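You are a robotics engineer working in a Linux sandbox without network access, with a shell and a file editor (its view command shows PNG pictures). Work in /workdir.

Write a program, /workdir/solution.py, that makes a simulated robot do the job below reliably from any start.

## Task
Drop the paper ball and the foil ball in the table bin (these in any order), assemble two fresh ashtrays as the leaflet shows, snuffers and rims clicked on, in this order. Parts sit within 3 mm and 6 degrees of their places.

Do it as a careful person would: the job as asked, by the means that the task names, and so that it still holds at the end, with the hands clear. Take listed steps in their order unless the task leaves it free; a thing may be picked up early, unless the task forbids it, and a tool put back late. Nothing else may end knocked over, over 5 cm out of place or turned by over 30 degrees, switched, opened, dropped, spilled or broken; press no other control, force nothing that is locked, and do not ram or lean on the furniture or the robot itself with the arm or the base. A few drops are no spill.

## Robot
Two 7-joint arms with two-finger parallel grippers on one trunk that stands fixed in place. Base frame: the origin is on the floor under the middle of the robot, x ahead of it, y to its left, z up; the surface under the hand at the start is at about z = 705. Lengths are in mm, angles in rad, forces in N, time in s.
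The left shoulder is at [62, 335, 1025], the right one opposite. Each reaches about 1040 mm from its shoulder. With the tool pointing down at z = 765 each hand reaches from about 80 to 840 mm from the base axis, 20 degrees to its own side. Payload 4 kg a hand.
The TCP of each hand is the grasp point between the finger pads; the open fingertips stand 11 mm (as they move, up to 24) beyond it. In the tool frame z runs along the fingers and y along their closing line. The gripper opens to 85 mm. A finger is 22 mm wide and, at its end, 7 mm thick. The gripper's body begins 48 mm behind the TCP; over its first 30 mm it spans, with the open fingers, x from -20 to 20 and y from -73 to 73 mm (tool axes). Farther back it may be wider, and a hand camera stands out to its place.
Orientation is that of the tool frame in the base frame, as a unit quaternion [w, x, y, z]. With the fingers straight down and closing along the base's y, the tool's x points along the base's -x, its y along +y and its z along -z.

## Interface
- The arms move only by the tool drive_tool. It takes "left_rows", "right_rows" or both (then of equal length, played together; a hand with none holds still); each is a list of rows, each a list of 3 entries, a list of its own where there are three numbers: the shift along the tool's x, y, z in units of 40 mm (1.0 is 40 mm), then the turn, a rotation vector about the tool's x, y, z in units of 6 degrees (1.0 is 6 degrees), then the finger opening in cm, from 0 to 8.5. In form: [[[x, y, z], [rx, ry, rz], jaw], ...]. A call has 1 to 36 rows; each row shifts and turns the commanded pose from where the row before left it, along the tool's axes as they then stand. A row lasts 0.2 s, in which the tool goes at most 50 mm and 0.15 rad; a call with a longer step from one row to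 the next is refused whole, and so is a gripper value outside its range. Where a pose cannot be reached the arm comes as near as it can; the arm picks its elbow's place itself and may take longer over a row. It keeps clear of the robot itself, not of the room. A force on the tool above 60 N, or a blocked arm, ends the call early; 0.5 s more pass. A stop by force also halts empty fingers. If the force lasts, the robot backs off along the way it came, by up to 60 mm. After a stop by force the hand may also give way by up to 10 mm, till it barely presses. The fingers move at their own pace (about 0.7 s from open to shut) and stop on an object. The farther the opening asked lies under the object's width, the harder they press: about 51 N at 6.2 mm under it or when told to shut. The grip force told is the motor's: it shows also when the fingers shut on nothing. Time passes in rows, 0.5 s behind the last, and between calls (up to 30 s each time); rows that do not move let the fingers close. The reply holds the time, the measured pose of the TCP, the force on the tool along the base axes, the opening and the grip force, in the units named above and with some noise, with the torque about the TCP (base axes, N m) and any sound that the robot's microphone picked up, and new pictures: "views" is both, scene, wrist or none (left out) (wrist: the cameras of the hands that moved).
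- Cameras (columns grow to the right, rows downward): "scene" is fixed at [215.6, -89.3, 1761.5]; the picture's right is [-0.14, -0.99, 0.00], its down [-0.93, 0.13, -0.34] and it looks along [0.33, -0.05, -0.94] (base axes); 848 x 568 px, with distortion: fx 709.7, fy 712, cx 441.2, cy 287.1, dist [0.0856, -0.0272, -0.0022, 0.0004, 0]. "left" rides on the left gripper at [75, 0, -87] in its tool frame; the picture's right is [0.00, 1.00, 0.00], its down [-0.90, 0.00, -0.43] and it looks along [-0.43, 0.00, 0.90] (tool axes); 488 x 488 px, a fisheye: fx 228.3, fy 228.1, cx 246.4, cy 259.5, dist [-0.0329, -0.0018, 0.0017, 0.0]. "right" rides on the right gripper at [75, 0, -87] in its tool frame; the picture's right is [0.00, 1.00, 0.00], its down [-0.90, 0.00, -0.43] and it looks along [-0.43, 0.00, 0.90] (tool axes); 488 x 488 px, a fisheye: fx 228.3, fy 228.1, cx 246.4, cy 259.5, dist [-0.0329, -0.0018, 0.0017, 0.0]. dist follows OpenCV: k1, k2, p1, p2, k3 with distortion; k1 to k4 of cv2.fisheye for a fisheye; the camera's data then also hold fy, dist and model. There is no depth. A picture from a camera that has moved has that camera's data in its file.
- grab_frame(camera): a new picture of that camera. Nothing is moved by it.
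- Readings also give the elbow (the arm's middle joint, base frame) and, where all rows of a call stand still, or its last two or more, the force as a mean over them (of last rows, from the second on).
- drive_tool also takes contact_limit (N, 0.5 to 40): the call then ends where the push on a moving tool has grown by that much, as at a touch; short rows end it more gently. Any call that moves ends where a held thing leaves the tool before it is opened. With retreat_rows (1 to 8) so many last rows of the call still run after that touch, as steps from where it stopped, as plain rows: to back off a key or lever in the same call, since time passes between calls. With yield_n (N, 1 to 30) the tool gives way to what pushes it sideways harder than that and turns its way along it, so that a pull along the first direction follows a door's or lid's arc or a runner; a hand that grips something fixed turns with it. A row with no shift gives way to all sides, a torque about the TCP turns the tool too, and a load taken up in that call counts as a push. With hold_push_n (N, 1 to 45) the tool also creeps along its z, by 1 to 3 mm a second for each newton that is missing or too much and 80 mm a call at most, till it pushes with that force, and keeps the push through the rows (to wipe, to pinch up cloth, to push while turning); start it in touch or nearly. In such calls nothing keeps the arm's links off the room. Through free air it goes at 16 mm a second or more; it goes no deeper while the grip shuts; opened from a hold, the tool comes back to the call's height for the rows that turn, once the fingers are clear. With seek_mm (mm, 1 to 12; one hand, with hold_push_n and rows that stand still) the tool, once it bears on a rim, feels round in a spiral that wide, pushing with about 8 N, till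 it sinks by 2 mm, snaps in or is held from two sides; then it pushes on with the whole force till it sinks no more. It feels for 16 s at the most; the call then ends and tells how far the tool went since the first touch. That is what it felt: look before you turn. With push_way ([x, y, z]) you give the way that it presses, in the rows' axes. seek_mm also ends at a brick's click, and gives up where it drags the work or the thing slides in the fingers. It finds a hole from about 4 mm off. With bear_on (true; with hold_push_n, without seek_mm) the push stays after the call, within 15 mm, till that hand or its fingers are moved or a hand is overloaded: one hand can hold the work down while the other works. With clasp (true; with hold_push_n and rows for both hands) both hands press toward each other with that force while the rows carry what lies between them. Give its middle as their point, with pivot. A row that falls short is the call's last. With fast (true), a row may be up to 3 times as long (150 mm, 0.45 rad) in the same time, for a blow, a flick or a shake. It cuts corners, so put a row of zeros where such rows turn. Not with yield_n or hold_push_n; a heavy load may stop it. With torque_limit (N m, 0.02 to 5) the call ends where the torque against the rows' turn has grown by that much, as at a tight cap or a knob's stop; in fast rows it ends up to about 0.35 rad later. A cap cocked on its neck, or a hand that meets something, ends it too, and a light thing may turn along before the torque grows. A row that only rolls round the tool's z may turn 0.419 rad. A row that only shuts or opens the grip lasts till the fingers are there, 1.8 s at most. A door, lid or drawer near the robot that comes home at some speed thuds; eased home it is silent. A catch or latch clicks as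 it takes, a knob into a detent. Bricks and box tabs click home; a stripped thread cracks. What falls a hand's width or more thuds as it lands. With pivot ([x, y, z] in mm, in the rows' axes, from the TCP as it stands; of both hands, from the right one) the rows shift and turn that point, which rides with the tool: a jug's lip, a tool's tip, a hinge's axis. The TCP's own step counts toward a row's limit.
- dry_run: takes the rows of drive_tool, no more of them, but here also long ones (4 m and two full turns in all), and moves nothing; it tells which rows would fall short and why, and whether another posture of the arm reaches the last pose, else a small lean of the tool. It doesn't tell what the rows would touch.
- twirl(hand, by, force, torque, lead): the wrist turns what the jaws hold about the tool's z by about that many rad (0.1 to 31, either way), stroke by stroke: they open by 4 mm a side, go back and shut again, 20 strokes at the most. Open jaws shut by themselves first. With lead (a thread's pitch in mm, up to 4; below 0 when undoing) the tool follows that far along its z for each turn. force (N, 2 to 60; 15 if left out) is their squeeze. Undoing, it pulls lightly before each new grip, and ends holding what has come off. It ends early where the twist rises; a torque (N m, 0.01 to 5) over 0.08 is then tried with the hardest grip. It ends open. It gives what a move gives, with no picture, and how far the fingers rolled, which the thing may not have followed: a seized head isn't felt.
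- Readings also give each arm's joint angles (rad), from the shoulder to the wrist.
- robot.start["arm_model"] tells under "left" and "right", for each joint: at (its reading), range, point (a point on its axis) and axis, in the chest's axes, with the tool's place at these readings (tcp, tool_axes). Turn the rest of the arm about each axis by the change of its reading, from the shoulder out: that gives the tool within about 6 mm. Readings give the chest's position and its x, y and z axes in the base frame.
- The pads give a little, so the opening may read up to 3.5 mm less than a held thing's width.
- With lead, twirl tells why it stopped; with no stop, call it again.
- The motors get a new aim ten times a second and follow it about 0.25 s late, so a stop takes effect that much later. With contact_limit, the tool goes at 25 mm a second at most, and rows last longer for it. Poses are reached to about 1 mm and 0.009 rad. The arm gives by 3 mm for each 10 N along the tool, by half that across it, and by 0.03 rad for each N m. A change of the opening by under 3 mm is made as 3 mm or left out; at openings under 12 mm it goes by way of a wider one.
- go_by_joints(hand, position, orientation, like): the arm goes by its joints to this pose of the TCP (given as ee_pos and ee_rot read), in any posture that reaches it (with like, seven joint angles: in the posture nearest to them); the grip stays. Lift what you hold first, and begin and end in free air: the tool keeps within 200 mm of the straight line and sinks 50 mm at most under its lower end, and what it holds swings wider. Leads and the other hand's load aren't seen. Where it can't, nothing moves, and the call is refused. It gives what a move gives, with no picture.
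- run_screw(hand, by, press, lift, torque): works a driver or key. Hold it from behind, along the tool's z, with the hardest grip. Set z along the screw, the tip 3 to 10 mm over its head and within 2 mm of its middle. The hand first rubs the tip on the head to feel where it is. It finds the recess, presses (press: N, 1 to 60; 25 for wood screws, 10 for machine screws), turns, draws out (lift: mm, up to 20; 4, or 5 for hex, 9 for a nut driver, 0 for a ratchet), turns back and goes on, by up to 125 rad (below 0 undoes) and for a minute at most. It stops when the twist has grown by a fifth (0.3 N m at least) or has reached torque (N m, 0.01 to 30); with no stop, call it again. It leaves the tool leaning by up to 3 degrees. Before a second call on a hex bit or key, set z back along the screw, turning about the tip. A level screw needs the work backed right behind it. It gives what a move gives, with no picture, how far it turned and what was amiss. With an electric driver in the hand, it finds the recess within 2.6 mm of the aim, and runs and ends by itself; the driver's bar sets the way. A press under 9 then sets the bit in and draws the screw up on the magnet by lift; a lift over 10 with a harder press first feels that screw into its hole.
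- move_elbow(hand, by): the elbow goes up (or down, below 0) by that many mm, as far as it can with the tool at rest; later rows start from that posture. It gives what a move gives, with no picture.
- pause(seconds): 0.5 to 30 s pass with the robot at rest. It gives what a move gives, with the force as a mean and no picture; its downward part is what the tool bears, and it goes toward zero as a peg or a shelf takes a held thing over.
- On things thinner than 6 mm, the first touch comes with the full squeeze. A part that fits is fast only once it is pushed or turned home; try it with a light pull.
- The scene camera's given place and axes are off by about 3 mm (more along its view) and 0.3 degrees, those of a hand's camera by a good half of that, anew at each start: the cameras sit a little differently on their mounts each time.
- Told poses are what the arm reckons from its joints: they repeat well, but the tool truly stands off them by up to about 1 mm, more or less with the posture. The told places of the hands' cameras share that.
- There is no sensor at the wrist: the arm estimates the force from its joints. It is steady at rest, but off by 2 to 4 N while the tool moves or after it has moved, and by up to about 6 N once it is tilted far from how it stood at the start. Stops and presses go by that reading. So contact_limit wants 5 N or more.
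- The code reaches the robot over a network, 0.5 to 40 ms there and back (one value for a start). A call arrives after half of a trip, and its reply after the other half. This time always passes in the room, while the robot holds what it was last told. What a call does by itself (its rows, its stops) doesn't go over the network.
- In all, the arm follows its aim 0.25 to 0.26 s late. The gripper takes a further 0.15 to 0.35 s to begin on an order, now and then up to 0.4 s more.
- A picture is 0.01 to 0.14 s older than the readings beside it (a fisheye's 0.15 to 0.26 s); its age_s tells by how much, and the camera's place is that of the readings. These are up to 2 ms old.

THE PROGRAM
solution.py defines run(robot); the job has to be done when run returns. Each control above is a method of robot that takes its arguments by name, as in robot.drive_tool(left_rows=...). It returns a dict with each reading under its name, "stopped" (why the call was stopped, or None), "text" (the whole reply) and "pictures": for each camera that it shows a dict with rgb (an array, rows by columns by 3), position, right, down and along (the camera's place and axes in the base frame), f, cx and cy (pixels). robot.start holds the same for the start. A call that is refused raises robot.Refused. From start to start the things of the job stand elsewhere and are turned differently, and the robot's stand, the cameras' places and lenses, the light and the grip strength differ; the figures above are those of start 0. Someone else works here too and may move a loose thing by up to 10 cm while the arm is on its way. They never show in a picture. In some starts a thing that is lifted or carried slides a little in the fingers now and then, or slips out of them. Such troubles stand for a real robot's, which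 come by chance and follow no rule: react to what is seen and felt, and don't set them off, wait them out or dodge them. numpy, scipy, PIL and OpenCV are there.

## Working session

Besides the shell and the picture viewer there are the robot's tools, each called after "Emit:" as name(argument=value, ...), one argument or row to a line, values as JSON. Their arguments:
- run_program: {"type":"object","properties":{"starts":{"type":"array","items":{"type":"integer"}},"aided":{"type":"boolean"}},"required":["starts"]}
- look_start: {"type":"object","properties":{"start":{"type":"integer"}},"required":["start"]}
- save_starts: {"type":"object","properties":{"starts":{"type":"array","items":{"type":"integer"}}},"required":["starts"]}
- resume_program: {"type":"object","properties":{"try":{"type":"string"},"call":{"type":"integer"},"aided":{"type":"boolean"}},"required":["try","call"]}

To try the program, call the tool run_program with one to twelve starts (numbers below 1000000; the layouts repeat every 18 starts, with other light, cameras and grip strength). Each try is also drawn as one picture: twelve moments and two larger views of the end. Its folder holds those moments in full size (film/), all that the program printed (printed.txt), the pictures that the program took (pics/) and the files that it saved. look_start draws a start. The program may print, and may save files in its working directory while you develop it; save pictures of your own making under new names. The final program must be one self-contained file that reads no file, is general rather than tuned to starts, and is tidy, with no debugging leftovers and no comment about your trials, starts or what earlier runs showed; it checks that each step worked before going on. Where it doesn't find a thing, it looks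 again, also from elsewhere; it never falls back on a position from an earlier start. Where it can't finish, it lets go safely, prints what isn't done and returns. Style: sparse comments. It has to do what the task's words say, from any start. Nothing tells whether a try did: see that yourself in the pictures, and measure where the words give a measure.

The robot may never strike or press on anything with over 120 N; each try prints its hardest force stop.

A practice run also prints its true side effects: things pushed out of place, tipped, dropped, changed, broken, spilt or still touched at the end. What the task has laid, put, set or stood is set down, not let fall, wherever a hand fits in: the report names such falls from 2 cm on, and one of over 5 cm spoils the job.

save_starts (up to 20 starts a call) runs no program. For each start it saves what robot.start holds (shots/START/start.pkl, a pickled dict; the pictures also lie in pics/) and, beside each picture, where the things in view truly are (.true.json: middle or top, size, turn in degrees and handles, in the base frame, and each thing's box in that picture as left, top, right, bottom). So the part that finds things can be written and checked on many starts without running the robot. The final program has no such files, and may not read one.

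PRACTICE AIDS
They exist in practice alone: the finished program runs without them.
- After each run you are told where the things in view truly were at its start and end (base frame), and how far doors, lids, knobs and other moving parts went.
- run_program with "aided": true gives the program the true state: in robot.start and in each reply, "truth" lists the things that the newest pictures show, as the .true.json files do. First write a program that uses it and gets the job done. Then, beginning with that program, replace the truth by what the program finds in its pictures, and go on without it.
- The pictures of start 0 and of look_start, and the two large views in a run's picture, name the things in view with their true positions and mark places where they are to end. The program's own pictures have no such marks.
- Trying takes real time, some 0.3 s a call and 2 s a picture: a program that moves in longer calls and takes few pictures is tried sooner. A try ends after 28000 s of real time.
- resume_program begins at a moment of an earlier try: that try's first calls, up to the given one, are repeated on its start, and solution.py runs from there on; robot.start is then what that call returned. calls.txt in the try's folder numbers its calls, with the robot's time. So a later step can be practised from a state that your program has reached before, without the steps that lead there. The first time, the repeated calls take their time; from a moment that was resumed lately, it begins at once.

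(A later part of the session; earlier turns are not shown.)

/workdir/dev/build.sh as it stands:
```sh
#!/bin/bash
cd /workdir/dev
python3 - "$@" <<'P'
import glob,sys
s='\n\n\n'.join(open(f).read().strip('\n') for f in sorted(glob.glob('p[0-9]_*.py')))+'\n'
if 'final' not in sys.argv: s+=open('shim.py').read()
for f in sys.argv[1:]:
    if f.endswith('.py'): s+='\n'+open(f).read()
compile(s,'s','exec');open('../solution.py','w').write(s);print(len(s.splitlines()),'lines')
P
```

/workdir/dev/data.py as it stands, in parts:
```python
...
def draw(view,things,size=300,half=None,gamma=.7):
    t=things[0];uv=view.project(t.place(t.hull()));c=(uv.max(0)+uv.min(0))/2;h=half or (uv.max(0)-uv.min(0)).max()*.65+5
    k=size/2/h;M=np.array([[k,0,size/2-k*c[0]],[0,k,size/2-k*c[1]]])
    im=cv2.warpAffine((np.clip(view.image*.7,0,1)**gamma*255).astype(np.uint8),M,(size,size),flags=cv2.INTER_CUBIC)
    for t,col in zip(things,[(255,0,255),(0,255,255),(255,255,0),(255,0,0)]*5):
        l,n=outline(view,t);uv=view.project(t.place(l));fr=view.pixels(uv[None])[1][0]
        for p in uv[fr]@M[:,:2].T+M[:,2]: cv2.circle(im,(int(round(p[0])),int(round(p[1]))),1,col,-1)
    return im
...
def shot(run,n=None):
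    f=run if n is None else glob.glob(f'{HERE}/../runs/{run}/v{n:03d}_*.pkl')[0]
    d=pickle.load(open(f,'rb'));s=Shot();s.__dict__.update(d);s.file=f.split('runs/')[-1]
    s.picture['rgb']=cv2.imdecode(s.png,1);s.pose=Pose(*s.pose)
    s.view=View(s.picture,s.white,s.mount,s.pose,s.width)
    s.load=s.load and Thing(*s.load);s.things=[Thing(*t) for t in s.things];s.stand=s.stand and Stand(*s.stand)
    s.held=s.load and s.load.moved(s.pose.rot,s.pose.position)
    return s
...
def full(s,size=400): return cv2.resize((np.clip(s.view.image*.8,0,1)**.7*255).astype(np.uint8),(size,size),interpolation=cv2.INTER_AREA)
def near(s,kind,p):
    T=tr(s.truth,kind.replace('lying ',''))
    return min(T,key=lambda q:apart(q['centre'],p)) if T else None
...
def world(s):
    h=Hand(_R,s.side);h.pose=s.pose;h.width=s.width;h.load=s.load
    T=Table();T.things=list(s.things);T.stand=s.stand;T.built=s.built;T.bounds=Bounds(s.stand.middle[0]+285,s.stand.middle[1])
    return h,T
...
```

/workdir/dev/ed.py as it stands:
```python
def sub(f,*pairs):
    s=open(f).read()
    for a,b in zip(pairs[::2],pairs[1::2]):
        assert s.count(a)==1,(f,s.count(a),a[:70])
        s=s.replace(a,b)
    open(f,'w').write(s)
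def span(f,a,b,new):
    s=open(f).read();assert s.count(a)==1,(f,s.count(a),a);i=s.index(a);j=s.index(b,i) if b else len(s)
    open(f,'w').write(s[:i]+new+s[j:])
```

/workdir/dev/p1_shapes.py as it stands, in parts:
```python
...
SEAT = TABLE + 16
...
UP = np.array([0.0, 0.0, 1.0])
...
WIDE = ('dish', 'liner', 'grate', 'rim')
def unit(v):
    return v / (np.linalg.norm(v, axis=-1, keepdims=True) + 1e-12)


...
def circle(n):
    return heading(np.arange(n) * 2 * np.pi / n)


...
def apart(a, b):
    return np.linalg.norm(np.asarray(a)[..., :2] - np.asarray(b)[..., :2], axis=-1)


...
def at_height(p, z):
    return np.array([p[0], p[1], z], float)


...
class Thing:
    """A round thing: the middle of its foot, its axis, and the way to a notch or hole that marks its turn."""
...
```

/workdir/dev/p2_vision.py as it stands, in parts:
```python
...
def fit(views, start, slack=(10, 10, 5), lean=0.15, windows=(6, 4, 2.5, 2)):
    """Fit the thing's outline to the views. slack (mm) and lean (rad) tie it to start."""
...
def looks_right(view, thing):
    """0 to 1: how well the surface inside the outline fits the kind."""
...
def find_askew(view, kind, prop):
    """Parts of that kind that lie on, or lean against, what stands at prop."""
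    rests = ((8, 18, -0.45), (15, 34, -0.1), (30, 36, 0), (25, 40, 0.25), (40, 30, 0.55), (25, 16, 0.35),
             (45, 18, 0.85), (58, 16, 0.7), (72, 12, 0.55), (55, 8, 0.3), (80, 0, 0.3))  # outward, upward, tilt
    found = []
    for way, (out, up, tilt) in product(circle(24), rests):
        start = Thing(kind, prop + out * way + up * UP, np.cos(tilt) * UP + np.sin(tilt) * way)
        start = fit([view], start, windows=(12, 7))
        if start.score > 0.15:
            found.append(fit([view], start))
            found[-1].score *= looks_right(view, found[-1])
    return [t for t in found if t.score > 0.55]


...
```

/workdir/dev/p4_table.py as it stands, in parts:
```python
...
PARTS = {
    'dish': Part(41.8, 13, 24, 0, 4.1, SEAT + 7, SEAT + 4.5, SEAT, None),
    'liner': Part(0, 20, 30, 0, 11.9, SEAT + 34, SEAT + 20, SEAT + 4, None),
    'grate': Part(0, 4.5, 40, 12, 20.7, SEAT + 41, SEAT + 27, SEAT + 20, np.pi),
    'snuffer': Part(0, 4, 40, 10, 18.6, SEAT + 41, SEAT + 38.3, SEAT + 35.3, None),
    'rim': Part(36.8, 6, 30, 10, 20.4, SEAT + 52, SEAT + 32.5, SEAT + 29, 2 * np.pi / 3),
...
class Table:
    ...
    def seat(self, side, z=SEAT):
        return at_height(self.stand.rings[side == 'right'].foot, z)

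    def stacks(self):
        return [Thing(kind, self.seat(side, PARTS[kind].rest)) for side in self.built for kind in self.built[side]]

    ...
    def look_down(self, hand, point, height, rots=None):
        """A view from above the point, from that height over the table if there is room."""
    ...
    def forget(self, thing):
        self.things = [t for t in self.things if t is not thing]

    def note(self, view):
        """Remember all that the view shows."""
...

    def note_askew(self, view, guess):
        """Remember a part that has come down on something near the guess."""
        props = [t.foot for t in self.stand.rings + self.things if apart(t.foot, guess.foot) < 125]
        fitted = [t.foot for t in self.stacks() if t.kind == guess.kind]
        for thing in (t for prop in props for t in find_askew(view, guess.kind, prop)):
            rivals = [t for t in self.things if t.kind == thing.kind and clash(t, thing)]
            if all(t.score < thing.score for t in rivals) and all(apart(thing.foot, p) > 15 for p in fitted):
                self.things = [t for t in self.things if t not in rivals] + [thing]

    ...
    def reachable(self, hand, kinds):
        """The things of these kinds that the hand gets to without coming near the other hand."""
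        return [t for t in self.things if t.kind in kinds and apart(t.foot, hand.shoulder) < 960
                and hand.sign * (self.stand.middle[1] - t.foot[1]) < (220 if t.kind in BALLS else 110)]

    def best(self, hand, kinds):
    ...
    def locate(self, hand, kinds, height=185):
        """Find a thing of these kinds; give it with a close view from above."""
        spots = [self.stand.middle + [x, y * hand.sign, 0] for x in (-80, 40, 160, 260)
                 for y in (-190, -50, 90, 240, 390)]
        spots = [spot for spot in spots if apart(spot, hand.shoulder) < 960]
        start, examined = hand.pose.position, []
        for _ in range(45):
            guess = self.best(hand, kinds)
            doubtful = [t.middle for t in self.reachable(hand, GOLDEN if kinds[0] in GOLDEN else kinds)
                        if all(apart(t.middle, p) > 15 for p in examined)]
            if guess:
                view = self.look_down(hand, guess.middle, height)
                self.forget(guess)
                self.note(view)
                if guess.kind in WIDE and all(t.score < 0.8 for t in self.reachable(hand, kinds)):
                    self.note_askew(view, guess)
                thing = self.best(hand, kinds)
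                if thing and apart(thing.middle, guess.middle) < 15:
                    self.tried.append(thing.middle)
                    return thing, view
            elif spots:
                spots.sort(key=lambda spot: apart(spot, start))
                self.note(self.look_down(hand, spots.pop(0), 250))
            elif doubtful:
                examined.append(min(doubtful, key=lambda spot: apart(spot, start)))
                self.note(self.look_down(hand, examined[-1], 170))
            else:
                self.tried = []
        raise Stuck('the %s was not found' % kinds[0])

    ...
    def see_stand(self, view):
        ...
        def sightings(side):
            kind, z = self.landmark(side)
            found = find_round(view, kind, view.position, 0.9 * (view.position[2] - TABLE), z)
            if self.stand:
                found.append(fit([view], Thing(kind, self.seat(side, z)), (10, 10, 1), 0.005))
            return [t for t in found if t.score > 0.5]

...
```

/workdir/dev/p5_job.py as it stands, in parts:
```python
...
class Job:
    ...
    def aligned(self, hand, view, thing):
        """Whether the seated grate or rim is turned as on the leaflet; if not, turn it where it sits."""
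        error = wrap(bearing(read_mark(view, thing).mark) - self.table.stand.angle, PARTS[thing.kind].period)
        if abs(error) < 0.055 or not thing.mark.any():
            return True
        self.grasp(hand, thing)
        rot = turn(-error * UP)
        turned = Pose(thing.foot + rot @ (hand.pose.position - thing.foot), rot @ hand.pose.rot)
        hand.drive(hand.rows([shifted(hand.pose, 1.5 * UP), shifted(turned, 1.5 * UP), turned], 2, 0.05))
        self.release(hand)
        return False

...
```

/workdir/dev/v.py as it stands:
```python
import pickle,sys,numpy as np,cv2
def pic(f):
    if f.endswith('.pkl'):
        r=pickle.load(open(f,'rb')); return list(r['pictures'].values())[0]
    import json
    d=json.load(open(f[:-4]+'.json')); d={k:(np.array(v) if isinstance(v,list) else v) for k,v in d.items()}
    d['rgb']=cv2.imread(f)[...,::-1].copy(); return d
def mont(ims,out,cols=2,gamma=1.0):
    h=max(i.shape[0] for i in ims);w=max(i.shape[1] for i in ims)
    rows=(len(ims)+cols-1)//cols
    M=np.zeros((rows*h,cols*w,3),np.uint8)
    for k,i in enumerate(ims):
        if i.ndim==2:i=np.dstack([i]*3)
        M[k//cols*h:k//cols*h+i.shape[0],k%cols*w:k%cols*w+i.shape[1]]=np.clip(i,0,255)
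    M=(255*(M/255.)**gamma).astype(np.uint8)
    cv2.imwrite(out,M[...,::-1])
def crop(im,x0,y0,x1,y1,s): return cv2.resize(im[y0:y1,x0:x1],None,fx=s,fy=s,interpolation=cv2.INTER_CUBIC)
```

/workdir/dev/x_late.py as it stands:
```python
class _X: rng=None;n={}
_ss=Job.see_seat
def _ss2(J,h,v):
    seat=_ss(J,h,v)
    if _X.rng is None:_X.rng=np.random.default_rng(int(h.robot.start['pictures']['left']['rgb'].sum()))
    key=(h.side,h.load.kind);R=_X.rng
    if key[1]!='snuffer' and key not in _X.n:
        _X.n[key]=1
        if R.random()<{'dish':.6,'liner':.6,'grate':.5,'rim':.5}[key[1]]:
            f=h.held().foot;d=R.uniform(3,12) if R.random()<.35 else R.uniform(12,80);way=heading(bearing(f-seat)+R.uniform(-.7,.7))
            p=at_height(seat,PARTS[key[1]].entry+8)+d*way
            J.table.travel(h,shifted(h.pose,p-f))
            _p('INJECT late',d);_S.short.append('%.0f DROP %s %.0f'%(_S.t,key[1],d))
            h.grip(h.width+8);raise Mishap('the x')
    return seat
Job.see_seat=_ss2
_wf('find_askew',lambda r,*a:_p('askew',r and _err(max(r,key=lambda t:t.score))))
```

```bash
cd /workdir/dev && cat > t_a.py <<'E'
from data import *
ims=[];ims2=[]
for st,n,kind in ((181,44,'liner'),(185,47,'grate'),(188,48,'liner'),(194,44,'liner'),(197,62,'rim')):
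    s=shot('025_start%d'%st,n);h,T=world(s);seat=T.seat(s.side)
    q=near(s,kind,s.view.position);c=np.array(q['centre']);t=np.radians(q['tilt']);H=Thing(kind,c).height
    F=[]
    for w in circle(16):
        ax=np.cos(t)*UP+np.sin(t)*w
        f=fit([s.view],Thing(kind,c-ax*H/2,ax));F.append(f)
    f=max(F,key=lambda f:f.score-.02*np.linalg.norm(f.middle-c))
    way=unit(at_height(f.foot-seat,0))
    print(st,kind,q['centre'],q['tilt'],'fit',f.middle-c,'tilt %.0f sc %.2f looks %.2f'%(f.tilt,f.score,looks_right(s.view,f)),'out %.0f up %.0f tilt along %.2f across %.2f'%(apart(f.foot,seat),f.foot[2]-SEAT,np.arcsin(f.axis@way),f.axis@np.cross(UP,way)))
    ims.append(draw(s.view,[f],280));ims2.append(full(s,280))
mont(ims+ims2,'../view/a.png',5)
E
python3 t_a.py; grep -n -B7 -m2 "out of reach" ../runs/025_start194/log.txt | cut -c1-190
```

```text
181 liner [572.0, 23.0, 747.0] 56 fit [-0.35  0.3  -0.02] tilt 55 sc 0.58 looks 0.93 out 55 up 15 tilt along 0.96 across -0.07
185 grate [573.0, -164.0, 768.0] 9 fit [-0.56  0.94 -0.14] tilt 8 sc 0.93 looks 1.00 out 6 up 40 tilt along 0.14 across -0.02
188 liner [362.0, -9.0, 773.0] 0 fit [-0.3  -0.94  0.36] tilt 1 sc 0.92 looks 0.93 out 38 up 34 tilt along -0.01 across 0.00
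194 liner [520.0, 16.0, 748.0] 60 fit [ 0.62 -0.12 -1.17] tilt 58 sc 0.59 looks 0.99 out 53 up 16 tilt along 1.02 across -0.04
197 rim [565.0, -117.0, 761.0] 7 fit [-0.21 -0.55 -1.71] tilt 8 sc 0.53 looks 0.99 out 8 up 31 tilt along 0.12 across -0.06
153- 348.7 c254  look 58 locate left [ 559.7 -296.9  959.1] yaw -40 twist 0.22 [ 0.9  1.  -0.1  0.8  0.1  1.  -0.3]
154- 353.0 c257  look 59 locate left [ 780.8 -158.5  956.4] yaw -40 twist -0.11 [ 0.5  1.1 -0.1  0.8  0.2  0.5  0. ]
155- 357.7 c260  look 60 locate left [ 441.5 -297.6  956.9] yaw -50 twist 0.17 [ 1.   1.  -0.1  0.8  0.1  1.3 -0.2]
156- 362.9 c263  look 61 locate left [681.6 281.8 956.9] yaw -20 twist -0.30 [ 0.   0.7 -0.   1.4  0.   1.   0.3]
157- 369.2 c266  look 62 locate left [ 680.4 -298.6  956.1] yaw -30 twist 0.29 [ 0.8  1.2  0.   0.7 -0.   0.5 -0.3]
158- 374.3 c269  look 63 locate left [780.9 282.5 954.8] yaw -20 twist -0.31 [ 0.   1.   0.   0.9 -0.   1.3  0.3]
159- 374.3 c269  choose look_down cost 60.5 [ 779.7 -299.1  840.2] [-26.5 -30.1   0.  -40. ]
160: 381.1 c272 MISHAP a pose is out of reach
161- 383.0 c274  choose look_down cost 64.1 [ 799.  -281.7  842.7] [-26.5 -30.1   0.  -60. ]
162: 386.9 c277 MISHAP a pose is out of reach
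```

View /workdir/view/a.png

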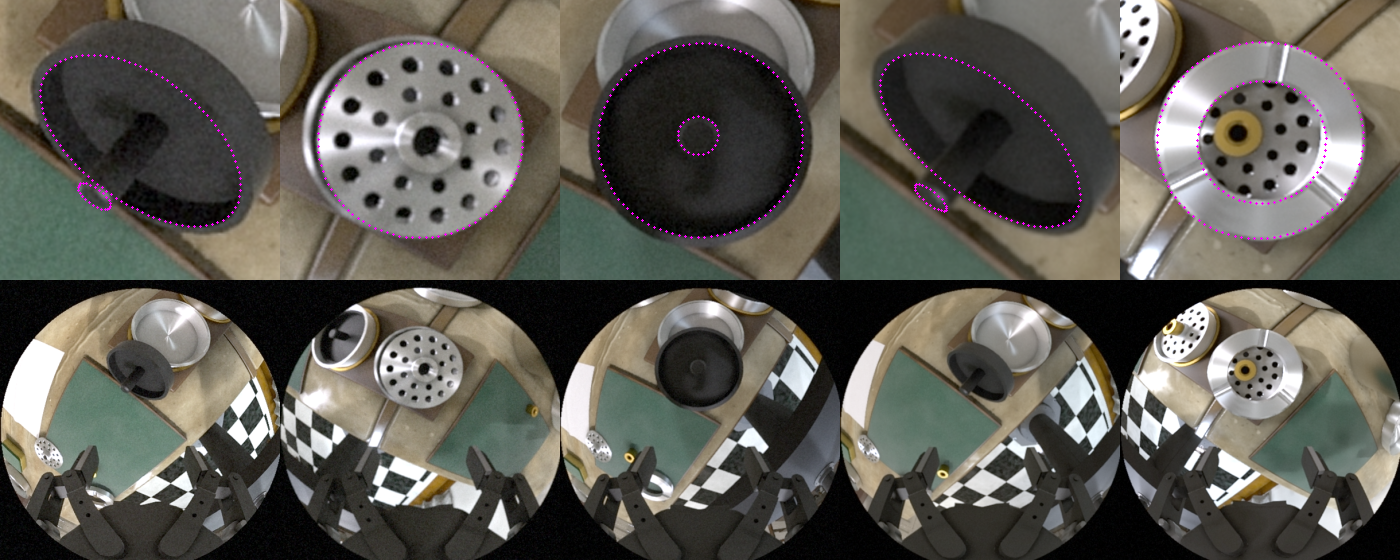

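```bash
cd /workdir/dev && python3 - <<'E'
from ed import sub
sub('p2_vision.py','''    rests = ((8, 18, -0.45), (15, 34, -0.1), (30, 36, 0), (25, 40, 0.25), (40, 30, 0.55), (25, 16, 0.35),
             (45, 18, 0.85), (58, 16, 0.7), (72, 12, 0.55), (55, 8, 0.3), (80, 0, 0.3))  # outward, upward, tilt
''','''    rests = ((8, 18, -0.45), (8, 32, 0.12), (6, 40, 0.14), (15, 34, -0.1), (27, 35, 0), (38, 34, 0),
             (25, 40, 0.25), (40, 30, 0.55), (25, 16, 0.35), (45, 18, 0.85), (54, 16, 1.0), (58, 16, 0.7),
             (72, 12, 0.55), (55, 8, 0.3), (80, 0, 0.3))  # outward, upward, tilt
''',"return [t for t in found if t.score > 0.55]","return [t for t in found if t.score > 0.5]")
sub('p4_table.py','''    def note_askew(self, view, guess):
        """Remember a part that has come down on something near the guess."""
        props = [t.foot for t in self.stand.rings + self.things if apart(t.foot, guess.foot) < 125]
        fitted = [t.foot for t in self.stacks() if t.kind == guess.kind]
        for thing in (t for prop in props for t in find_askew(view, guess.kind, prop)):
''','''    def note_askew(self, hand, view, kind):
        """Where no part of the kind is plainly known, look for one that has come down on something."""
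        if kind not in WIDE or any(t.score > 0.8 for t in self.reachable(hand, [kind])):
            return
        props = [t.foot for t in self.stand.rings + self.things if apart(t.foot, view.position) < 125]
        fitted = [t.foot for t in self.stacks() if t.kind == kind]
        for thing in (t for prop in props for t in find_askew(view, kind, prop)):
''','''                if guess.kind in WIDE and all(t.score < 0.8 for t in self.reachable(hand, kinds)):
                    self.note_askew(view, guess)
''','''                self.note_askew(hand, view, guess.kind)
''','''                self.note(self.look_down(hand, spots.pop(0), 250))
''','''                view = self.look_down(hand, spots.pop(0), 250)
                self.note(view)
                self.note_askew(hand, view, kinds[0])
''',"if apart(spot, hand.shoulder) < 960]","if apart(spot, hand.shoulder) < 900]")
E
cat > t_ask.py <<'E'
from data import *
from multiprocessing import Pool
cv2.setNumThreads(1)
def one(f):
    D=pickle.load(open(f,'rb'))
    if 'fetch_part' not in D['tags']:return
    kind=list(PARTS)[len(D['built'][D['side']])]
    if kind=='snuffer':return
    high=D['picture']['position'][2]>945
    if not high and not any(t[0]==kind and t[3]>1.5 for t in D['things']):return
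    s=shot(f);h,T=world(s);g=T.best(h,[kind])
    T.forget(g);T.note(s.view)
    if all(t.score<=.8 for t in T.reachable(h,[kind])):
        def e(t):
            if not t:return None
            q=near(s,kind,t.middle);return '%.2f %s tilt %.0f/%d'%(t.score,(t.middle-q['centre']).round(),t.tilt,q['tilt']) if q else '%.2f FALSE'%t.score
        a=e(T.best(h,[kind]));t0=time.time();T.note_askew(h,s.view,kind);b=e(T.best(h,[kind]))
        return (not high or a or b) and ' '.join(map(str,(s.file[:17],'HL'[not high],kind,a,'->',b,'%.0fs'%(time.time()-t0)))) or ''
fs=[f for d in sorted(glob.glob('../runs/02[1235]_*')) for f in sorted(glob.glob(d+'/v*_locate.pkl'))]
n=0
for r in Pool(2).imap(one,fs):
    if r:print(r,flush=True)
    n+=r==''
print(n,'high views with nothing')
E
OMP_NUM_THREADS=1 OPENBLAS_NUM_THREADS=1 timeout 560 python3 t_ask.py
```

```text
022_start145/v078 L rim None -> 0.63 [-1.  0.  0.] tilt 47/48 4s
022_start145/v079 H rim None -> 0.84 [ 0. -0. -0.] tilt 48/48 8s
022_start145/v080 H rim None -> 0.63 [-1. -0. -1.] tilt 47/48 7s
022_start145/v083 H rim None -> 0.76 [ 0. -0.  1.] tilt 49/48 9s
022_start145/v084 H rim None -> 0.59 [ 0. -0.  1.] tilt 47/48 15s
022_start152/v066 L rim None -> None 2s
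022_start152/v067 H rim 0.70 [-0.  1.  0.] tilt 0/0 -> 0.70 [-0.  1.  0.] tilt 0/0 6s
023_start163/v033 L liner None -> 0.87 [-1. -3. 11.] tilt 4/6 3s
023_start165/v029 L dish None -> 0.92 [-0. -0.  0.] tilt 6/0 5s
023_start165/v030 H dish None -> 0.87 [-0. -0. -1.] tilt 2/0 6s
023_start165/v031 H dish 0.64 [-2.  1. -8.] tilt 2/0 -> 0.98 [-3. -1.  2.] tilt 19/0 7s
023_start165/v052 L grate None -> 0.96 [-1. -5.  0.] tilt 6/10 6s
023_start165/v070 L rim None -> 0.80 [-0. -1.  0.] tilt 45/46 6s
023_start165/v079 L rim None -> 0.98 [-1.  0. -0.] tilt 30/30 8s
023_start166/v025 L dish 0.56 [ 0.  0. -9.] tilt 3/8 -> 0.99 [ 1. -1. -1.] tilt 10/8 4s
023_start166/v047 L grate None -> 0.98 [ 0. -2. -0.] tilt 42/43 2s
023_start166/v070 L rim None -> 0.64 [ 1. -0. -4.] tilt 6/8 4s
023_start166/v078 L rim None -> 0.91 [-1.  0.  0.] tilt 43/44 2s
023_start168/v040 L grate None -> 0.76 [-1.  0.  0.] tilt 61/62 2s
023_start168/v051 L grate None -> 1.00 [-0. -1. -0.] tilt 9/10 4s
023_start168/v067 L rim None -> 0.70 [-0. -0. -1.] tilt 7/8 4s
023_start168/v075 L rim None -> 0.87 [-0.  0. -0.] tilt 46/46 5s
023_start170/v025 L dish 0.61 [ 0.  2. -7.] tilt 4/8 -> 1.00 [1. 1. 1.] tilt 11/8 4s
023_start170/v032 L dish 0.67 [-0.  2. -6.] tilt 3/15 -> 0.93 [1. 0. 0.] tilt 15/15 5s
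023_start170/v040 L liner None -> 0.89 [ 1. -0.  1.] tilt 2/0 4s
023_start170/v069 L rim None -> 0.89 [1. 1. 0.] tilt 42/42 7s
023_start170/v076 L rim None -> 0.77 [ 1.  0. -0.] tilt 39/40 5s
023_start171/v037 L liner 0.53 [-179.  116.  -41.] tilt 17/0 -> 0.88 [0. 1. 0.] tilt 1/0 2s
023_start171/v049 L grate None -> 1.00 [ 1. -4.  1.] tilt 7/10 2s
023_start171/v065 L rim None -> 0.72 [-0. -1.  1.] tilt 46/47 5s
023_start171/v076 L rim None -> 0.85 [-0.  1.  1.] tilt 44/45 2s
023_start174/v045 L grate None -> 0.94 [ 3.  4. -0.] tilt 9/10 2s
023_start174/v064 L rim None -> 0.80 [ 0. -0. -1.] tilt 40/40 5s
023_start174/v073 L rim None -> 0.72 [-1.  1.  1.] tilt 34/35 2s
023_start178/v033 L liner None -> 0.84 [ 1. -1.  1.] tilt 6/0 2s
023_start178/v063 L rim None -> 0.91 [-0. -0.  0.] tilt 40/40 5s
023_start178/v073 L rim None -> 0.89 [ 1.  1. -0.] tilt 45/45 2s
025_start181/v025 L dish 0.64 [-1.  2. -6.] tilt 1/0 -> 0.94 [-1. -0.  0.] tilt 5/0 6s
025_start181/v044 L liner None -> 0.53 [-0.  0. -0.] tilt 55/56 2s
025_start181/v045 H liner None -> 0.74 [-1.  1. -2.] tilt 56/56 2s
025_start181/v046 H liner None -> 0.72 [ 1.  1. -2.] tilt 55/56 2s
025_start183/v024 L dish 0.52 [ -1.  -5. -12.] tilt 16/13 -> 0.96 [-2. -0. -0.] tilt 12/13 3s
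025_start183/v048 L grate None -> 1.00 [-1.  0. -0.] tilt 9/10 4s
025_start183/v064 L rim None -> 0.63 [-1.  1. -2.] tilt 10/10 4s
025_start185/v024 L dish None -> 0.97 [1. 1. 0.] tilt 7/1 3s
025_start185/v047 L grate None -> 0.92 [-0.  1. -0.] tilt 8/9 4s
025_start185/v048 H grate None -> 0.99 [-0.  1.  1.] tilt 7/9 2s
025_start185/v049 H grate None -> 0.98 [0. 0. 0.] tilt 10/9 2s
025_start185/v052 H grate None -> 1.00 [1. 1. 0.] tilt 7/9 4s
025_start186/v030 L dish 0.66 [-1.  2. -4.] tilt 7/5 -> 0.99 [ 0.  1. -1.] tilt 3/5 6s
025_start186/v045 L liner 0.65 [-0. -1. -1.] tilt 11/12 -> 0.65 [-0. -1. -1.] tilt 11/12 3s
025_start188/v025 L dish 0.61 [-0.  2. -7.] tilt 1/7 -> 1.00 [-0. -0. -1.] tilt 8/7 4s
025_start188/v033 L dish 0.58 [-1.  2. -6.] tilt 4/5 -> 0.99 [ 0. -0. -1.] tilt 6/5 4s
025_start188/v048 L liner None -> 0.85 [-0. -1.  0.] tilt 1/0 3s
025_start188/v050 H liner None -> 0.87 [ 0. -1. -2.] tilt 1/0 6s
025_start188/v051 H liner None -> 0.97 [ 1. -1. -1.] tilt 1/0 4s
025_start188/v053 H liner None -> 0.51 [ 20.  16. -21.] tilt 33/0 4s
025_start188/v060 H liner None -> 0.53 [10. 36. -7.] tilt 39/0 3s
025_start193/v047 L grate None -> 0.83 [-1. -0.  0.] tilt 47/48 2s
025_start193/v064 L rim None -> 0.82 [-1.  1. -1.] tilt 31/31 4s
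025_start194/v030 L dish 0.63 [-1.  2. -7.] tilt 2/6 -> 1.00 [ 0. -1. -0.] tilt 14/6 4s
025_start194/v034 H liner 0.53 [-270.  -72.    3.] tilt 3/0 -> 0.53 [-270.  -72.    3.] tilt 3/0 2s
025_start194/v036 H liner 0.60 [-0.  1. -1.] tilt 1/0 -> 0.60 [-0.  1. -1.] tilt 1/0 4s
025_start194/v044 L liner None -> 0.59 [ 1. -1. -1.] tilt 57/60 1s
025_start194/v045 H liner None -> 0.66 [ 0.  0. -2.] tilt 60/60 2s
025_start194/v046 H liner None -> 0.73 [ 2.  0. -4.] tilt 59/60 2s
025_start194/v047 H liner None -> 0.52 [-122.  198.  -16.] tilt 27/60 1s
025_start197/v032 L liner None -> 0.92 [ 1. -2. -1.] tilt 36/36 1s
025_start197/v062 L rim None -> 0.54 [-0. -1. -1.] tilt 7/7 4s
025_start197/v063 H rim None -> 0.74 [ 1. -1. -1.] tilt 8/7 5s
025_start197/v064 H rim None -> 0.82 [ 1. -0. -0.] tilt 6/7 5s
025_start197/v068 H rim None -> 0.82 [ 0. -0.  1.] tilt 8/7 12s
025_start197/v073 H rim None -> 0.60 [  7.  93. -38.] tilt 12/7 2s
98 high views with nothing
```

```bash
cd /workdir/dev && ./build.sh x_late.py
```

```text
1649 lines
```

Emit:
run_program(
  starts=[181,185,188,194,197,214],
  aided=true,
)

```text
start 181: the program ran to its end; ended at 661 s after 464 calls; force stops 0; side effects: none; picture: runs/027_start181/film.png
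truly, at the start (base frame, mm): paper ball middle [755.0, -70.0, 720.0], turned -76.0 degrees; table bin middle [726.0, -280.0, 755.0], turned -86.0 degrees; foil ball middle [748.0, -127.0, 720.0], turned 45.0 degrees; ashtray stand middle [581.0, -104.0, 716.0], turned -87.0 degrees; steel dish middle [493.0, 85.0, 730.0], turned -15.0 degrees; black liner middle [608.0, 102.0, 731.0], turned -90.0 degrees; steel grate middle [633.0, 252.0, 720.0], turned 44.0 degrees; steel dish middle [483.0, -297.0, 730.0], turned -91.0 degrees; black liner middle [601.0, -299.0, 731.0], turned -91.0 degrees; steel grate middle [599.0, -431.0, 720.0], turned -91.0 degrees; brass snuffer middle [534.0, 201.0, 722.0], turned -15.0 degrees; notched rim middle [483.0, 292.0, 719.0], turned 174.0 degrees; brass snuffer middle [544.0, -364.0, 722.0], turned 179.0 degrees; notched rim middle [452.0, -430.0, 720.0], turned -158.0 degrees; green parts board middle [540.0, -364.0, 709.0], turned -91.0 degrees; green parts board middle [548.0, 168.0, 709.0], turned -90.0 degrees
truly, at the end (base frame, mm): paper ball middle [755.0, -294.0, 720.0], turned -122.0 degrees; table bin middle [726.0, -280.0, 755.0], turned -86.0 degrees; ashtray stand middle [581.0, -104.0, 716.0], turned -87.0 degrees; steel dish middle [579.0, -49.0, 738.0], turned -133.0 degrees; black liner middle [579.0, -49.0, 743.0], turned 100.0 degrees; steel grate middle [579.0, -49.0, 748.0], turned -88.0 degrees; steel dish middle [585.0, -160.0, 738.0], turned -19.0 degrees; black liner middle [586.0, -160.0, 743.0], turned -3.0 degrees; steel grate middle [586.0, -160.0, 748.0], turned -82.0 degrees; brass snuffer middle [579.0, -49.0, 764.0], turned -104.0 degrees; notched rim middle [579.0, -49.0, 757.0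], turned 153.0 degrees; brass snuffer middle [586.0, -160.0, 764.0], turned -89.0 degrees; notched rim middle [585.0, -160.0, 757.0], turned -86.0 degrees; green parts board middle [548.0, 168.0, 709.0], turned -90.0 degrees; green parts board middle [540.0, -364.0, 709.0], turned -91.0 degrees; ashtray middle [748.0, -497.0, 724.0], turned -166.0 degrees
150 DROP dish 33; 151 M x; 213 DROP dish 74; 215 M x; 268 M liner was missed; 293 DROP liner 8; 295 M x; 321 DROP liner 58; 323 M x; 334 M liner is not where it was seen; 422 DROP grate 6; 423 M x; 596 turn rim

start 185: the program ran to its end; ended at 616 s after 425 calls; force stops 0; side effects: none; picture: runs/027_start185/film.png
truly, at the start (base frame, mm): paper ball middle [742.0, -91.0, 720.0], turned -90.0 degrees; table bin middle [734.0, -298.0, 755.0], turned -88.0 degrees; foil ball middle [756.0, -136.0, 720.0], turned 127.0 degrees; ashtray stand middle [573.0, -100.0, 716.0], turned -90.0 degrees; steel dish middle [490.0, 102.0, 730.0], turned -90.0 degrees; black liner middle [641.0, 121.0, 731.0], turned 162.0 degrees; steel grate middle [608.0, 290.0, 720.0], turned -5.0 degrees; steel dish middle [493.0, -315.0, 730.0], turned 20.0 degrees; black liner middle [617.0, -271.0, 731.0], turned 86.0 degrees; steel grate middle [608.0, -434.0, 720.0], turned -90.0 degrees; brass snuffer middle [461.0, 174.0, 722.0], turned -117.0 degrees; notched rim middle [489.0, 263.0, 720.0], turned -160.0 degrees; brass snuffer middle [633.0, -358.0, 722.0], turned -22.0 degrees; notched rim middle [462.0, -496.0, 718.0], turned -123.0 degrees; green parts board middle [548.0, 168.0, 709.0], turned -90.0 degrees; green parts board middle [548.0, -368.0, 709.0], turned -90.0 degrees
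truly, at the end (base frame, mm): paper ball middle [735.0, -262.0, 719.0], turned 164.0 degrees; table bin middle [734.0, -298.0, 755.0], turned -88.0 degrees; foil ball middle [733.0, -321.0, 722.0], turned 49.0 degrees; ashtray stand middle [573.0, -100.0, 716.0], turned -90.0 degrees; steel dish middle [573.0, -45.0, 738.0], turned 179.0 degrees; black liner middle [574.0, -46.0, 743.0], turned 75.0 degrees; steel grate middle [574.0, -46.0, 748.0], turned -89.0 degrees; steel dish middle [574.0, -156.0, 738.0], turned 123.0 degrees; black liner middle [575.0, -156.0, 743.0], turned 177.0 degrees; steel grate middle [574.0, -156.0, 748.0], turned 91.0 degrees; brass snuffer middle [574.0, -46.0, 764.0], turned 164.0 degrees; notched rim middle [573.0, -45.0, 757.0], turned -88.0 degrees; brass snuffer middle [575.0, -156.0, 764.0], turned 58.0 degrees; notched rim middle [574.0, -156.0, 757.0], turned 31.0 degrees; green parts board middle [548.0, -368.0, 709.0], turned -90.0 degrees; green parts board middle [548.0, 168.0, 709.0], turned -90.0 degrees
149 DROP dish 72; 151 M x; 270 DROP liner 19; 271 M x; 333 DROP grate 70; 334 M x; 539 DROP rim 77; 541 M x

start 188: the program ran to its end; ended at 588 s after 416 calls; force stops 0; side effects: none; picture: runs/027_start188/film.png
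truly, at the start (base frame, mm): paper ball middle [530.0, -97.0, 720.0], turned -91.0 degrees; table bin middle [588.0, -285.0, 755.0], turned -90.0 degrees; foil ball middle [505.0, -161.0, 720.0], turned -105.0 degrees; ashtray stand middle [379.0, -99.0, 716.0], turned -91.0 degrees; steel dish middle [340.0, 102.0, 730.0], turned -90.0 degrees; black liner middle [458.0, 102.0, 731.0], turned -90.0 degrees; steel grate middle [489.0, 213.0, 720.0], turned -143.0 degrees; steel dish middle [335.0, -285.0, 730.0], turned -15.0 degrees; black liner middle [458.0, -302.0, 731.0], turned -90.0 degrees; steel grate middle [458.0, -434.0, 720.0], turned -90.0 degrees; brass snuffer middle [402.0, 168.0, 722.0], turned 180.0 degrees; notched rim middle [343.0, 234.0, 720.0], turned 180.0 degrees; brass snuffer middle [402.0, -368.0, 722.0], turned 180.0 degrees; notched rim middle [343.0, -434.0, 720.0], turned 180.0 degrees; green parts board middle [398.0, 168.0, 709.0], turned -90.0 degrees; green parts board middle [398.0, -368.0, 709.0], turned -90.0 degrees
truly, at the end (base frame, mm): paper ball middle [588.0, -286.0, 721.0], turned -151.0 degrees; table bin middle [588.0, -285.0, 755.0], turned -90.0 degrees; foil ball middle [590.0, -252.0, 721.0], turned -140.0 degrees; ashtray stand middle [379.0, -100.0, 716.0], turned -91.0 degrees; steel dish middle [381.0, -45.0, 738.0], turned 62.0 degrees; black liner middle [382.0, -45.0, 743.0], turned -160.0 degrees; steel grate middle [382.0, -46.0, 748.0], turned 89.0 degrees; steel dish middle [379.0, -156.0, 738.0], turned 83.0 degrees; black liner middle [379.0, -156.0, 743.0], turned 50.0 degrees; steel grate middle [379.0, -156.0, 748.0], turned 90.0 degrees; brass snuffer middle [382.0, -45.0, 764.0],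 turned 109.0 degrees; notched rim middle [381.0, -45.0, 757.0], turned 27.0 degrees; brass snuffer middle [379.0, -156.0, 764.0], turned -99.0 degrees; notched rim middle [379.0, -156.0, 757.0], turned -93.0 degrees; green parts board middle [398.0, 168.0, 709.0], turned -90.0 degrees; green parts board middle [398.0, -368.0, 709.0], turned -90.0 degrees
148 DROP dish 9; 150 M x; 210 DROP dish 77; 212 M x; 269 DROP liner 35; 271 M x; 520 DROP rim 3; 522 M x

start 194: the program ran to its end; ended at 619 s after 423 calls; force stops 0; side effects: none; picture: runs/027_start194/film.png
truly, at the start (base frame, mm): paper ball middle [752.0, -122.0, 720.0], turned -58.0 degrees; table bin middle [730.0, -309.0, 755.0], turned -89.0 degrees; foil ball middle [691.0, -120.0, 716.0], turned -163.0 degrees; ashtray stand middle [523.0, -109.0, 716.0], turned -90.0 degrees; steel dish middle [490.0, 102.0, 730.0], turned -90.0 degrees; black liner middle [662.0, 99.0, 730.0], turned 146.0 degrees; steel grate middle [640.0, 287.0, 720.0], turned -178.0 degrees; steel dish middle [486.0, -305.0, 730.0], turned -89.0 degrees; black liner middle [604.0, -304.0, 731.0], turned -89.0 degrees; steel grate middle [605.0, -436.0, 720.0], turned -89.0 degrees; brass snuffer middle [465.0, 175.0, 722.0], turned -46.0 degrees; notched rim middle [486.0, 300.0, 719.0], turned 15.0 degrees; brass snuffer middle [549.0, -371.0, 722.0], turned -179.0 degrees; notched rim middle [478.0, -468.0, 720.0], turned -26.0 degrees; green parts board middle [545.0, -371.0, 709.0], turned -89.0 degrees; green parts board middle [548.0, 168.0, 709.0], turned -90.0 degrees
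truly, at the end (base frame, mm): paper ball middle [774.0, -302.0, 720.0], turned 19.0 degrees; table bin middle [767.0, -267.0, 755.0], turned -89.0 degrees; foil ball middle [773.0, -242.0, 720.0], turned 166.0 degrees; ashtray stand middle [523.0, -109.0, 716.0], turned -90.0 degrees; steel dish middle [523.0, -54.0, 738.0], turned 179.0 degrees; black liner middle [524.0, -53.0, 743.0], turned 67.0 degrees; steel grate middle [524.0, -54.0, 748.0], turned 90.0 degrees; steel dish middle [524.0, -164.0, 738.0], turned 32.0 degrees; black liner middle [524.0, -164.0, 743.0], turned 12.0 degrees; steel grate middle [524.0, -164.0, 748.0], turned -88.0 degrees; brass snuffer middle [524.0, -53.0, 764.0], turned -126.0 degrees; notched rim middle [523.0, -54.0, 757.0], turned 149.0 degrees; brass snuffer middle [524.0, -164.0, 764.0], turned -89.0 degrees; notched rim middle [524.0, -164.0, 757.0], turned 30.0 degrees; green parts board middle [548.0, 168.0, 709.0], turned -90.0 degrees; green parts board middle [545.0, -371.0, 709.0], turned -89.0 degrees
265 DROP liner 7; 267 M x; 296 DROP grate 67; 298 M x; 550 DROP rim 22; 552 M x

start 197: the program ran to its end; ended at 710 s after 477 calls; force stops 0; side effects: none; picture: runs/027_start197/film.png
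truly, at the start (base frame, mm): paper ball middle [751.0, -42.0, 720.0], turned -61.0 degrees; table bin middle [729.0, -235.0, 755.0], turned -92.0 degrees; foil ball middle [777.0, -87.0, 720.0], turned -61.0 degrees; ashtray stand middle [557.0, -52.0, 716.0], turned -88.0 degrees; steel dish middle [474.0, 140.0, 730.0], turned 86.0 degrees; black liner middle [605.0, 137.0, 731.0], turned 154.0 degrees; steel grate middle [642.0, 289.0, 720.0], turned -88.0 degrees; steel dish middle [490.0, -252.0, 730.0], turned -90.0 degrees; black liner middle [608.0, -252.0, 731.0], turned -90.0 degrees; steel grate middle [608.0, -384.0, 720.0], turned -90.0 degrees; brass snuffer middle [583.0, 214.0, 722.0], turned -176.0 degrees; notched rim middle [454.0, 351.0, 718.0], turned 149.0 degrees; brass snuffer middle [506.0, -340.0, 722.0], turned 53.0 degrees; notched rim middle [493.0, -439.0, 720.0], turned -1.0 degrees; green parts board middle [548.0, -318.0, 709.0], turned -90.0 degrees; green parts board middle [536.0, 222.0, 709.0], turned -89.0 degrees
truly, at the end (base frame, mm): table bin middle [729.0, -235.0, 755.0], turned -92.0 degrees; ashtray stand middle [557.0, -52.0, 716.0], turned -88.0 degrees; steel dish middle [555.0, 4.0, 738.0], turned -32.0 degrees; black liner middle [556.0, 3.0, 743.0], turned 81.0 degrees; steel grate middle [556.0, 3.0, 748.0], turned -87.0 degrees; steel dish middle [560.0, -107.0, 738.0], turned 71.0 degrees; black liner middle [560.0, -107.0, 743.0], turned 126.0 degrees; steel grate middle [560.0, -107.0, 748.0], turned 95.0 degrees; brass snuffer middle [556.0, 3.0, 764.0], turned 91.0 degrees; notched rim middle [555.0, 4.0, 757.0], turned 34.0 degrees; brass snuffer middle [560.0, -107.0, 764.0], turned 144.0 degrees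; notched rim middle [560.0, -107.0, 757.0], turned 34.0 degrees; green parts board middle [536.0, 222.0, 709.0], turned -89.0 degrees; green parts board middle [548.0, -318.0, 709.0], turned -90.0 degrees; ashtray middle [748.0, -447.0, 724.0], turned -166.0 degrees; sponge middle [750.0, 430.0, 721.0]
151 DROP dish 68; 152 M x; 214 DROP dish 22; 216 M x; 279 DROP liner 51; 281 M x; 350 DROP liner 7; 351 M x; 379 DROP grate 51; 380 M x; 471 DROP grate 43; 473 M x

start 214: the program ran to its end; ended at 655 s after 451 calls; force stops 0; side effects: none; picture: runs/027_start214/film.png
truly, at the start (base frame, mm): paper ball middle [629.0, 67.0, 720.0], turned -58.0 degrees; table bin middle [621.0, -132.0, 755.0], turned -88.0 degrees; foil ball middle [657.0, 23.0, 720.0], turned -58.0 degrees; ashtray stand middle [454.0, 46.0, 716.0], turned -96.0 degrees; steel dish middle [390.0, 252.0, 730.0], turned -90.0 degrees; black liner middle [508.0, 252.0, 731.0], turned -90.0 degrees; steel grate middle [554.0, 370.0, 720.0], turned 22.0 degrees; steel dish middle [367.0, -142.0, 730.0], turned 86.0 degrees; black liner middle [496.0, -153.0, 731.0], turned -91.0 degrees; steel grate middle [495.0, -285.0, 720.0], turned -91.0 degrees; brass snuffer middle [468.0, 349.0, 722.0], turned 49.0 degrees; notched rim middle [385.0, 435.0, 720.0], turned -178.0 degrees; brass snuffer middle [440.0, -219.0, 722.0], turned 179.0 degrees; notched rim middle [355.0, -313.0, 720.0], turned 33.0 degrees; green parts board middle [448.0, 318.0, 709.0], turned -90.0 degrees; green parts board middle [436.0, -219.0, 709.0], turned -91.0 degrees
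truly, at the end (base frame, mm): paper ball middle [599.0, -185.0, 720.0], turned -84.0 degrees; table bin middle [623.0, -183.0, 755.0], turned -88.0 degrees; foil ball middle [651.0, -177.0, 720.0], turned 77.0 degrees; ashtray stand middle [454.0, 46.0, 716.0], turned -96.0 degrees; steel dish middle [461.0, 101.0, 738.0], turned 150.0 degrees; black liner middle [461.0, 101.0, 743.0], turned -162.0 degrees; steel grate middle [461.0, 101.0, 748.0], turned -96.0 degrees; steel dish middle [447.0, -8.0, 738.0], turned 94.0 degrees; black liner middle [448.0, -8.0, 743.0], turned -11.0 degrees; steel grate middle [448.0, -7.0, 748.0], turned -97.0 degrees; brass snuffer middle [461.0, 101.0, 764.0], turned -42.0 degrees; notched rim middle [461.0, 101.0, 757.0], turned 145.0 degrees; brass snuffer middle [448.0, -8.0, 764.0], turned -100.0 degrees; notched rim middle [447.0, -8.0, 757.0], turned -98.0 degrees; green parts board middle [448.0, 318.0, 709.0], turned -90.0 degrees; green parts board middle [436.0, -219.0, 709.0], turned -91.0 degrees
201 DROP dish 4; 202 M x; 267 DROP liner 9; 269 M x; 298 DROP grate 42; 299 M x; 578 DROP rim 33; 580 M x
```

```bash
cd /workdir/runs; for s in 181 185 188 194 197 214; do echo "== $s"; grep "measured" 027_start$s/log.txt | awk '{for(i=1;i<=NF;i++) if($i=="true" && $(i+2)>12) print}' | cut -c1-170; done; echo; grep -n "grate\|seat \[" 027_start181/log.txt | sed -n '7,40p' | cut -c1-180
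```

```text
== 181
 231.0 c151 measured dish [546.1  19.8 738.9] tilt 12.3 sc 0.92 ERR [-0.9  0.8 -0.1] true tilt 14 yaw -115.0
 333.9 c231 measured liner [580.5  16.1 755. ] tilt 44.5 sc 0.43 ERR [-1.5 -6.9  8. ] true tilt 56 yaw -174.0
 351.0 c242 measured liner [580.8  23.  746.8] tilt 54.7 sc 0.63 ERR [-1.2  0.  -0.2] true tilt 56 yaw -174.0
== 185
 159.4 c106 measured dish [ 538.9 -221.8  739.1] tilt 13.4 sc 0.99 ERR [-0.1  1.2  0.1] true tilt 14 yaw 72.0
 346.0 c242 measured grate [535.8  20.  741.7] tilt 35.0 sc 0.92 yaw -89.3 ERR [-0.2 -0.  -0.3] true tilt 36 yaw -89.0
 570.4 c397 measured rim [572.5   8.4 746. ] tilt 34.3 sc 0.75 yaw 19.4 ERR [-0.5  0.4  0. ] true tilt 34 yaw 148.0
== 188
 222.6 c150 measured dish [410.5  28.4 738.4] tilt 12.1 sc 1.00 ERR [-0.5 -0.6 -0.6] true tilt 13 yaw -168.0
== 194
 312.6 c209 measured grate [ 489.7 -230.   742.5] tilt 36.5 sc 0.84 yaw -81.0 ERR [-0.3  0.   0.5] true tilt 36 yaw 99.0
 581.0 c397 measured rim [533.8   1.6 741.9] tilt 40.8 sc 0.77 yaw 24.8 ERR [-0.2 -0.4 -0.1] true tilt 41 yaw -84.0
== 197
 168.6 c106 measured dish [ 557.7 -178.   740.4] tilt 15.9 sc 0.96 ERR [ 0.7 -2.   0.4] true tilt 15 yaw 19.0
 298.5 c198 measured liner [ 581.2 -177.2  750.3] tilt 52.4 sc 0.76 ERR [ 0.2 -1.2  0.3] true tilt 52 yaw 4.0
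 393.9 c263 measured grate [ 545.6 -171.3  740.7] tilt 50.3 sc 0.88 yaw 89.0 ERR [ 1.6 -1.3  0.7] true tilt 51 yaw -90.0
 497.5 c330 measured grate [575.7  69.2 738.8] tilt 45.1 sc 0.97 yaw -76.1 ERR [-0.3 -0.8  0.8] true tilt 46 yaw 105.0
== 214
 328.7 c231 measured grate [454.4 -73.3 740. ] tilt 51.7 sc 0.84 yaw 72.2 ERR [-2.6 -0.3  0. ] true tilt 53 yaw -109.0
 606.4 c421 measured rim [468.  153.3 742.8] tilt 43.2 sc 0.74 yaw 10.2 ERR [-1.   0.3 -0.2] true tilt 44 yaw 11.0

140: 291.3 c200 seat [ 583.6 -158.5  721.4] loadx -1 [-0.   0.7  0.4] angle -86.9
156: 319.9 c221 seat [576.5 -47.9 721.2] loadx 2 [ 0.  -0.4  0.2] angle -87.2
190: 384.6 c265 seat [576.7 -48.5 721.3] loadx 0 [ 0.  -0.7  0.3] angle -87.2
198: 405.4 c279 located grate [ 598.4 -430.2  720. ] tilt 0.8 sc 1.00 ERR [-0.6  0.8 -0. ] true tilt 0 yaw -91.0
200: 409.5 c282 measured grate [ 598.4 -430.2  720. ] tilt 0.0 sc 0.99 yaw 89.2 ERR [-0.6  0.8 -0. ] true tilt 0 yaw -91.0
205: 420.1 c291 load [ -0.2   0.  -28.9] [ 0.6 -0. ] grate [ 573.2 -243.8  776.8] tilt 0.8 sc 0.99 yaw 92.6 ERR [-0.8  1.2 -0.2] true tilt 0 yaw -88.0
206: 420.1 c291 seat [ 583.2 -158.6  721. ] loadx -10 [-0.   0.9  0. ] angle -87.2
211: 429.8 c298 seated grate [ 582.9 -159.2  748. ] tilt 0.0 sc 1.00 ERR [-1.1 -0.2 -0. ] true tilt 0 yaw -84.0
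212: 429.8 c298 aligned True grate [ 582.9 -159.2  748. ] tilt 0.0 sc 1.00 yaw -84.0 ERR [-1.1 -0.2 -0. ] true tilt 0 yaw -84.0
213: 432.5 c299 DONE right grate cpu 43 
216: 435.4 c302 located grate [632.9 251.7 720.1] tilt 0.7 sc 0.89 ERR [-0.1 -0.3  0.1] true tilt 0 yaw 44.0
218: 438.6 c305 measured grate [632.5 251.8 720. ] tilt 0.0 sc 0.93 yaw 43.2 ERR [-0.5 -0.2 -0. ] true tilt 0 yaw 44.0
223: 450.4 c313 load [ -0.7  -0.  -27.7] [-1.1  0. ] grate [577.8  37.8 778. ] tilt 0.8 sc 0.86 yaw -86.6 ERR [-0.2  0.8  1. ] true tilt 0 yaw -87.0
224: 450.4 c313 seat [576.3 -48.2 721.1] loadx 2 [ 0.  -0.8  0.1] angle -87.1
228: 463.9 c323 seated grate [576.4 -48.4 748. ] tilt 0.0 sc 0.96 ERR [-0.6  0.6 -0. ] true tilt 0 yaw -87.0
229: 463.9 c323 aligned True grate [576.4 -48.4 748. ] tilt 0.0 sc 0.96 yaw -87.2 ERR [-0.6  0.6 -0. ] true tilt 0 yaw -87.0
230: 466.6 c324 DONE left grate cpu 44 
241: 486.3 c339 seat [ 584.  -159.1  755. ] loadx -2 [ 0.6  0.7 34. ] angle -87.2
246: 498.6 c348 aligned True grate [ 583.1 -159.   748. ] tilt 0.0 sc 0.00 yaw -84.0 ERR [-0.9 -0.  -0. ] true tilt 0 yaw -84.0
263: 528.4 c370 seat [576.4 -48.8 755. ] loadx 1 [-0.1 -1.2 34. ] angle -86.9
268: 540.7 c380 aligned True grate [576.3 -49.7 748. ] tilt 0.0 sc 0.00 yaw -87.2 ERR [-0.7 -0.7 -0. ] true tilt 0 yaw -87.0
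284: 572.4 c402 seat [ 583.9 -158.8  721. ] loadx -13 [-0.   0.9 -0. ] angle -86.9
316: 632.3 c445 seat [576.8 -48.4 721.2] loadx -10 [-0.4 -0.4  0.2] angle -86.5
```

```bash
cd /workdir/dev && sed -i 's/if abs(error) < 0.055 or/if abs(error) < 0.04 or/' p5_job.py && grep -n "abs(error)" p5_job.py && ./build.sh final && cp ../solution.py ../solution_v3.py.bak && awk 'length>120' ../solution.py | wc -l; grep -n "open(\|truth\|pickle\|print(\|_S\.\|INJECT" ../solution.py; grep -n "#" ../solution.py; ls -d ../runs/*start2[2-9][0-9] | sed 's/.*start//' | sort -u | tr '\n' ' '
```

```text
339:        if abs(error) < 0.04 or not thing.mark.any():
1550 lines
0
1548:        print('Stopped, as %s. Not done: %s.' % (trouble, ', '.join(step[0] for step in steps)))
18:# Round things. outer, bore: (radius, height) corners of the outline;
19:# solid: (inner radius, outer radius, top) of the tubes that a hand must miss.
186:# ---------------------------------------------------------------- pictures
508:             (72, 12, 0.55), (55, 8, 0.3), (80, 0, 0.3))  # outward, upward, tilt
581:    red, green, _ = np.log(colours[3:8] + 0.01).mean((0, 1))  # a bore in brass looks redder than its face
638:# ---------------------------------------------------------------- hands
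640:# The hand frame is the tool frame flipped: x toward the camera, y the closing line, z toward the wrist.
804:# ---------------------------------------------------------------- the table
806:# offset: of the fingers from the axis; tips: their height over the foot; opening, squeeze, width: of the
807:# jaws before, asked and holding; entry, inside, rest: the foot's height as it meets the work, once it is
808:# surely led by it, and as it sits; period: of its pattern.
821:LEAN = np.radians(35)  # as far as a low hand can lean toward its camera
1091:# ---------------------------------------------------------------- the job
1241:    # The balls
1293:    # The parts
1452:            hand.drive(hand.rows([shifted(hand.pose, -16 * UP)], 0.8))  # the arm gives 3 mm for each 10 N
1463:            self.fetch_part(hand, 'rim')  # it is in the way, and will be put aside
1504:    # A snuffer on its side or on its head
220 221 
```

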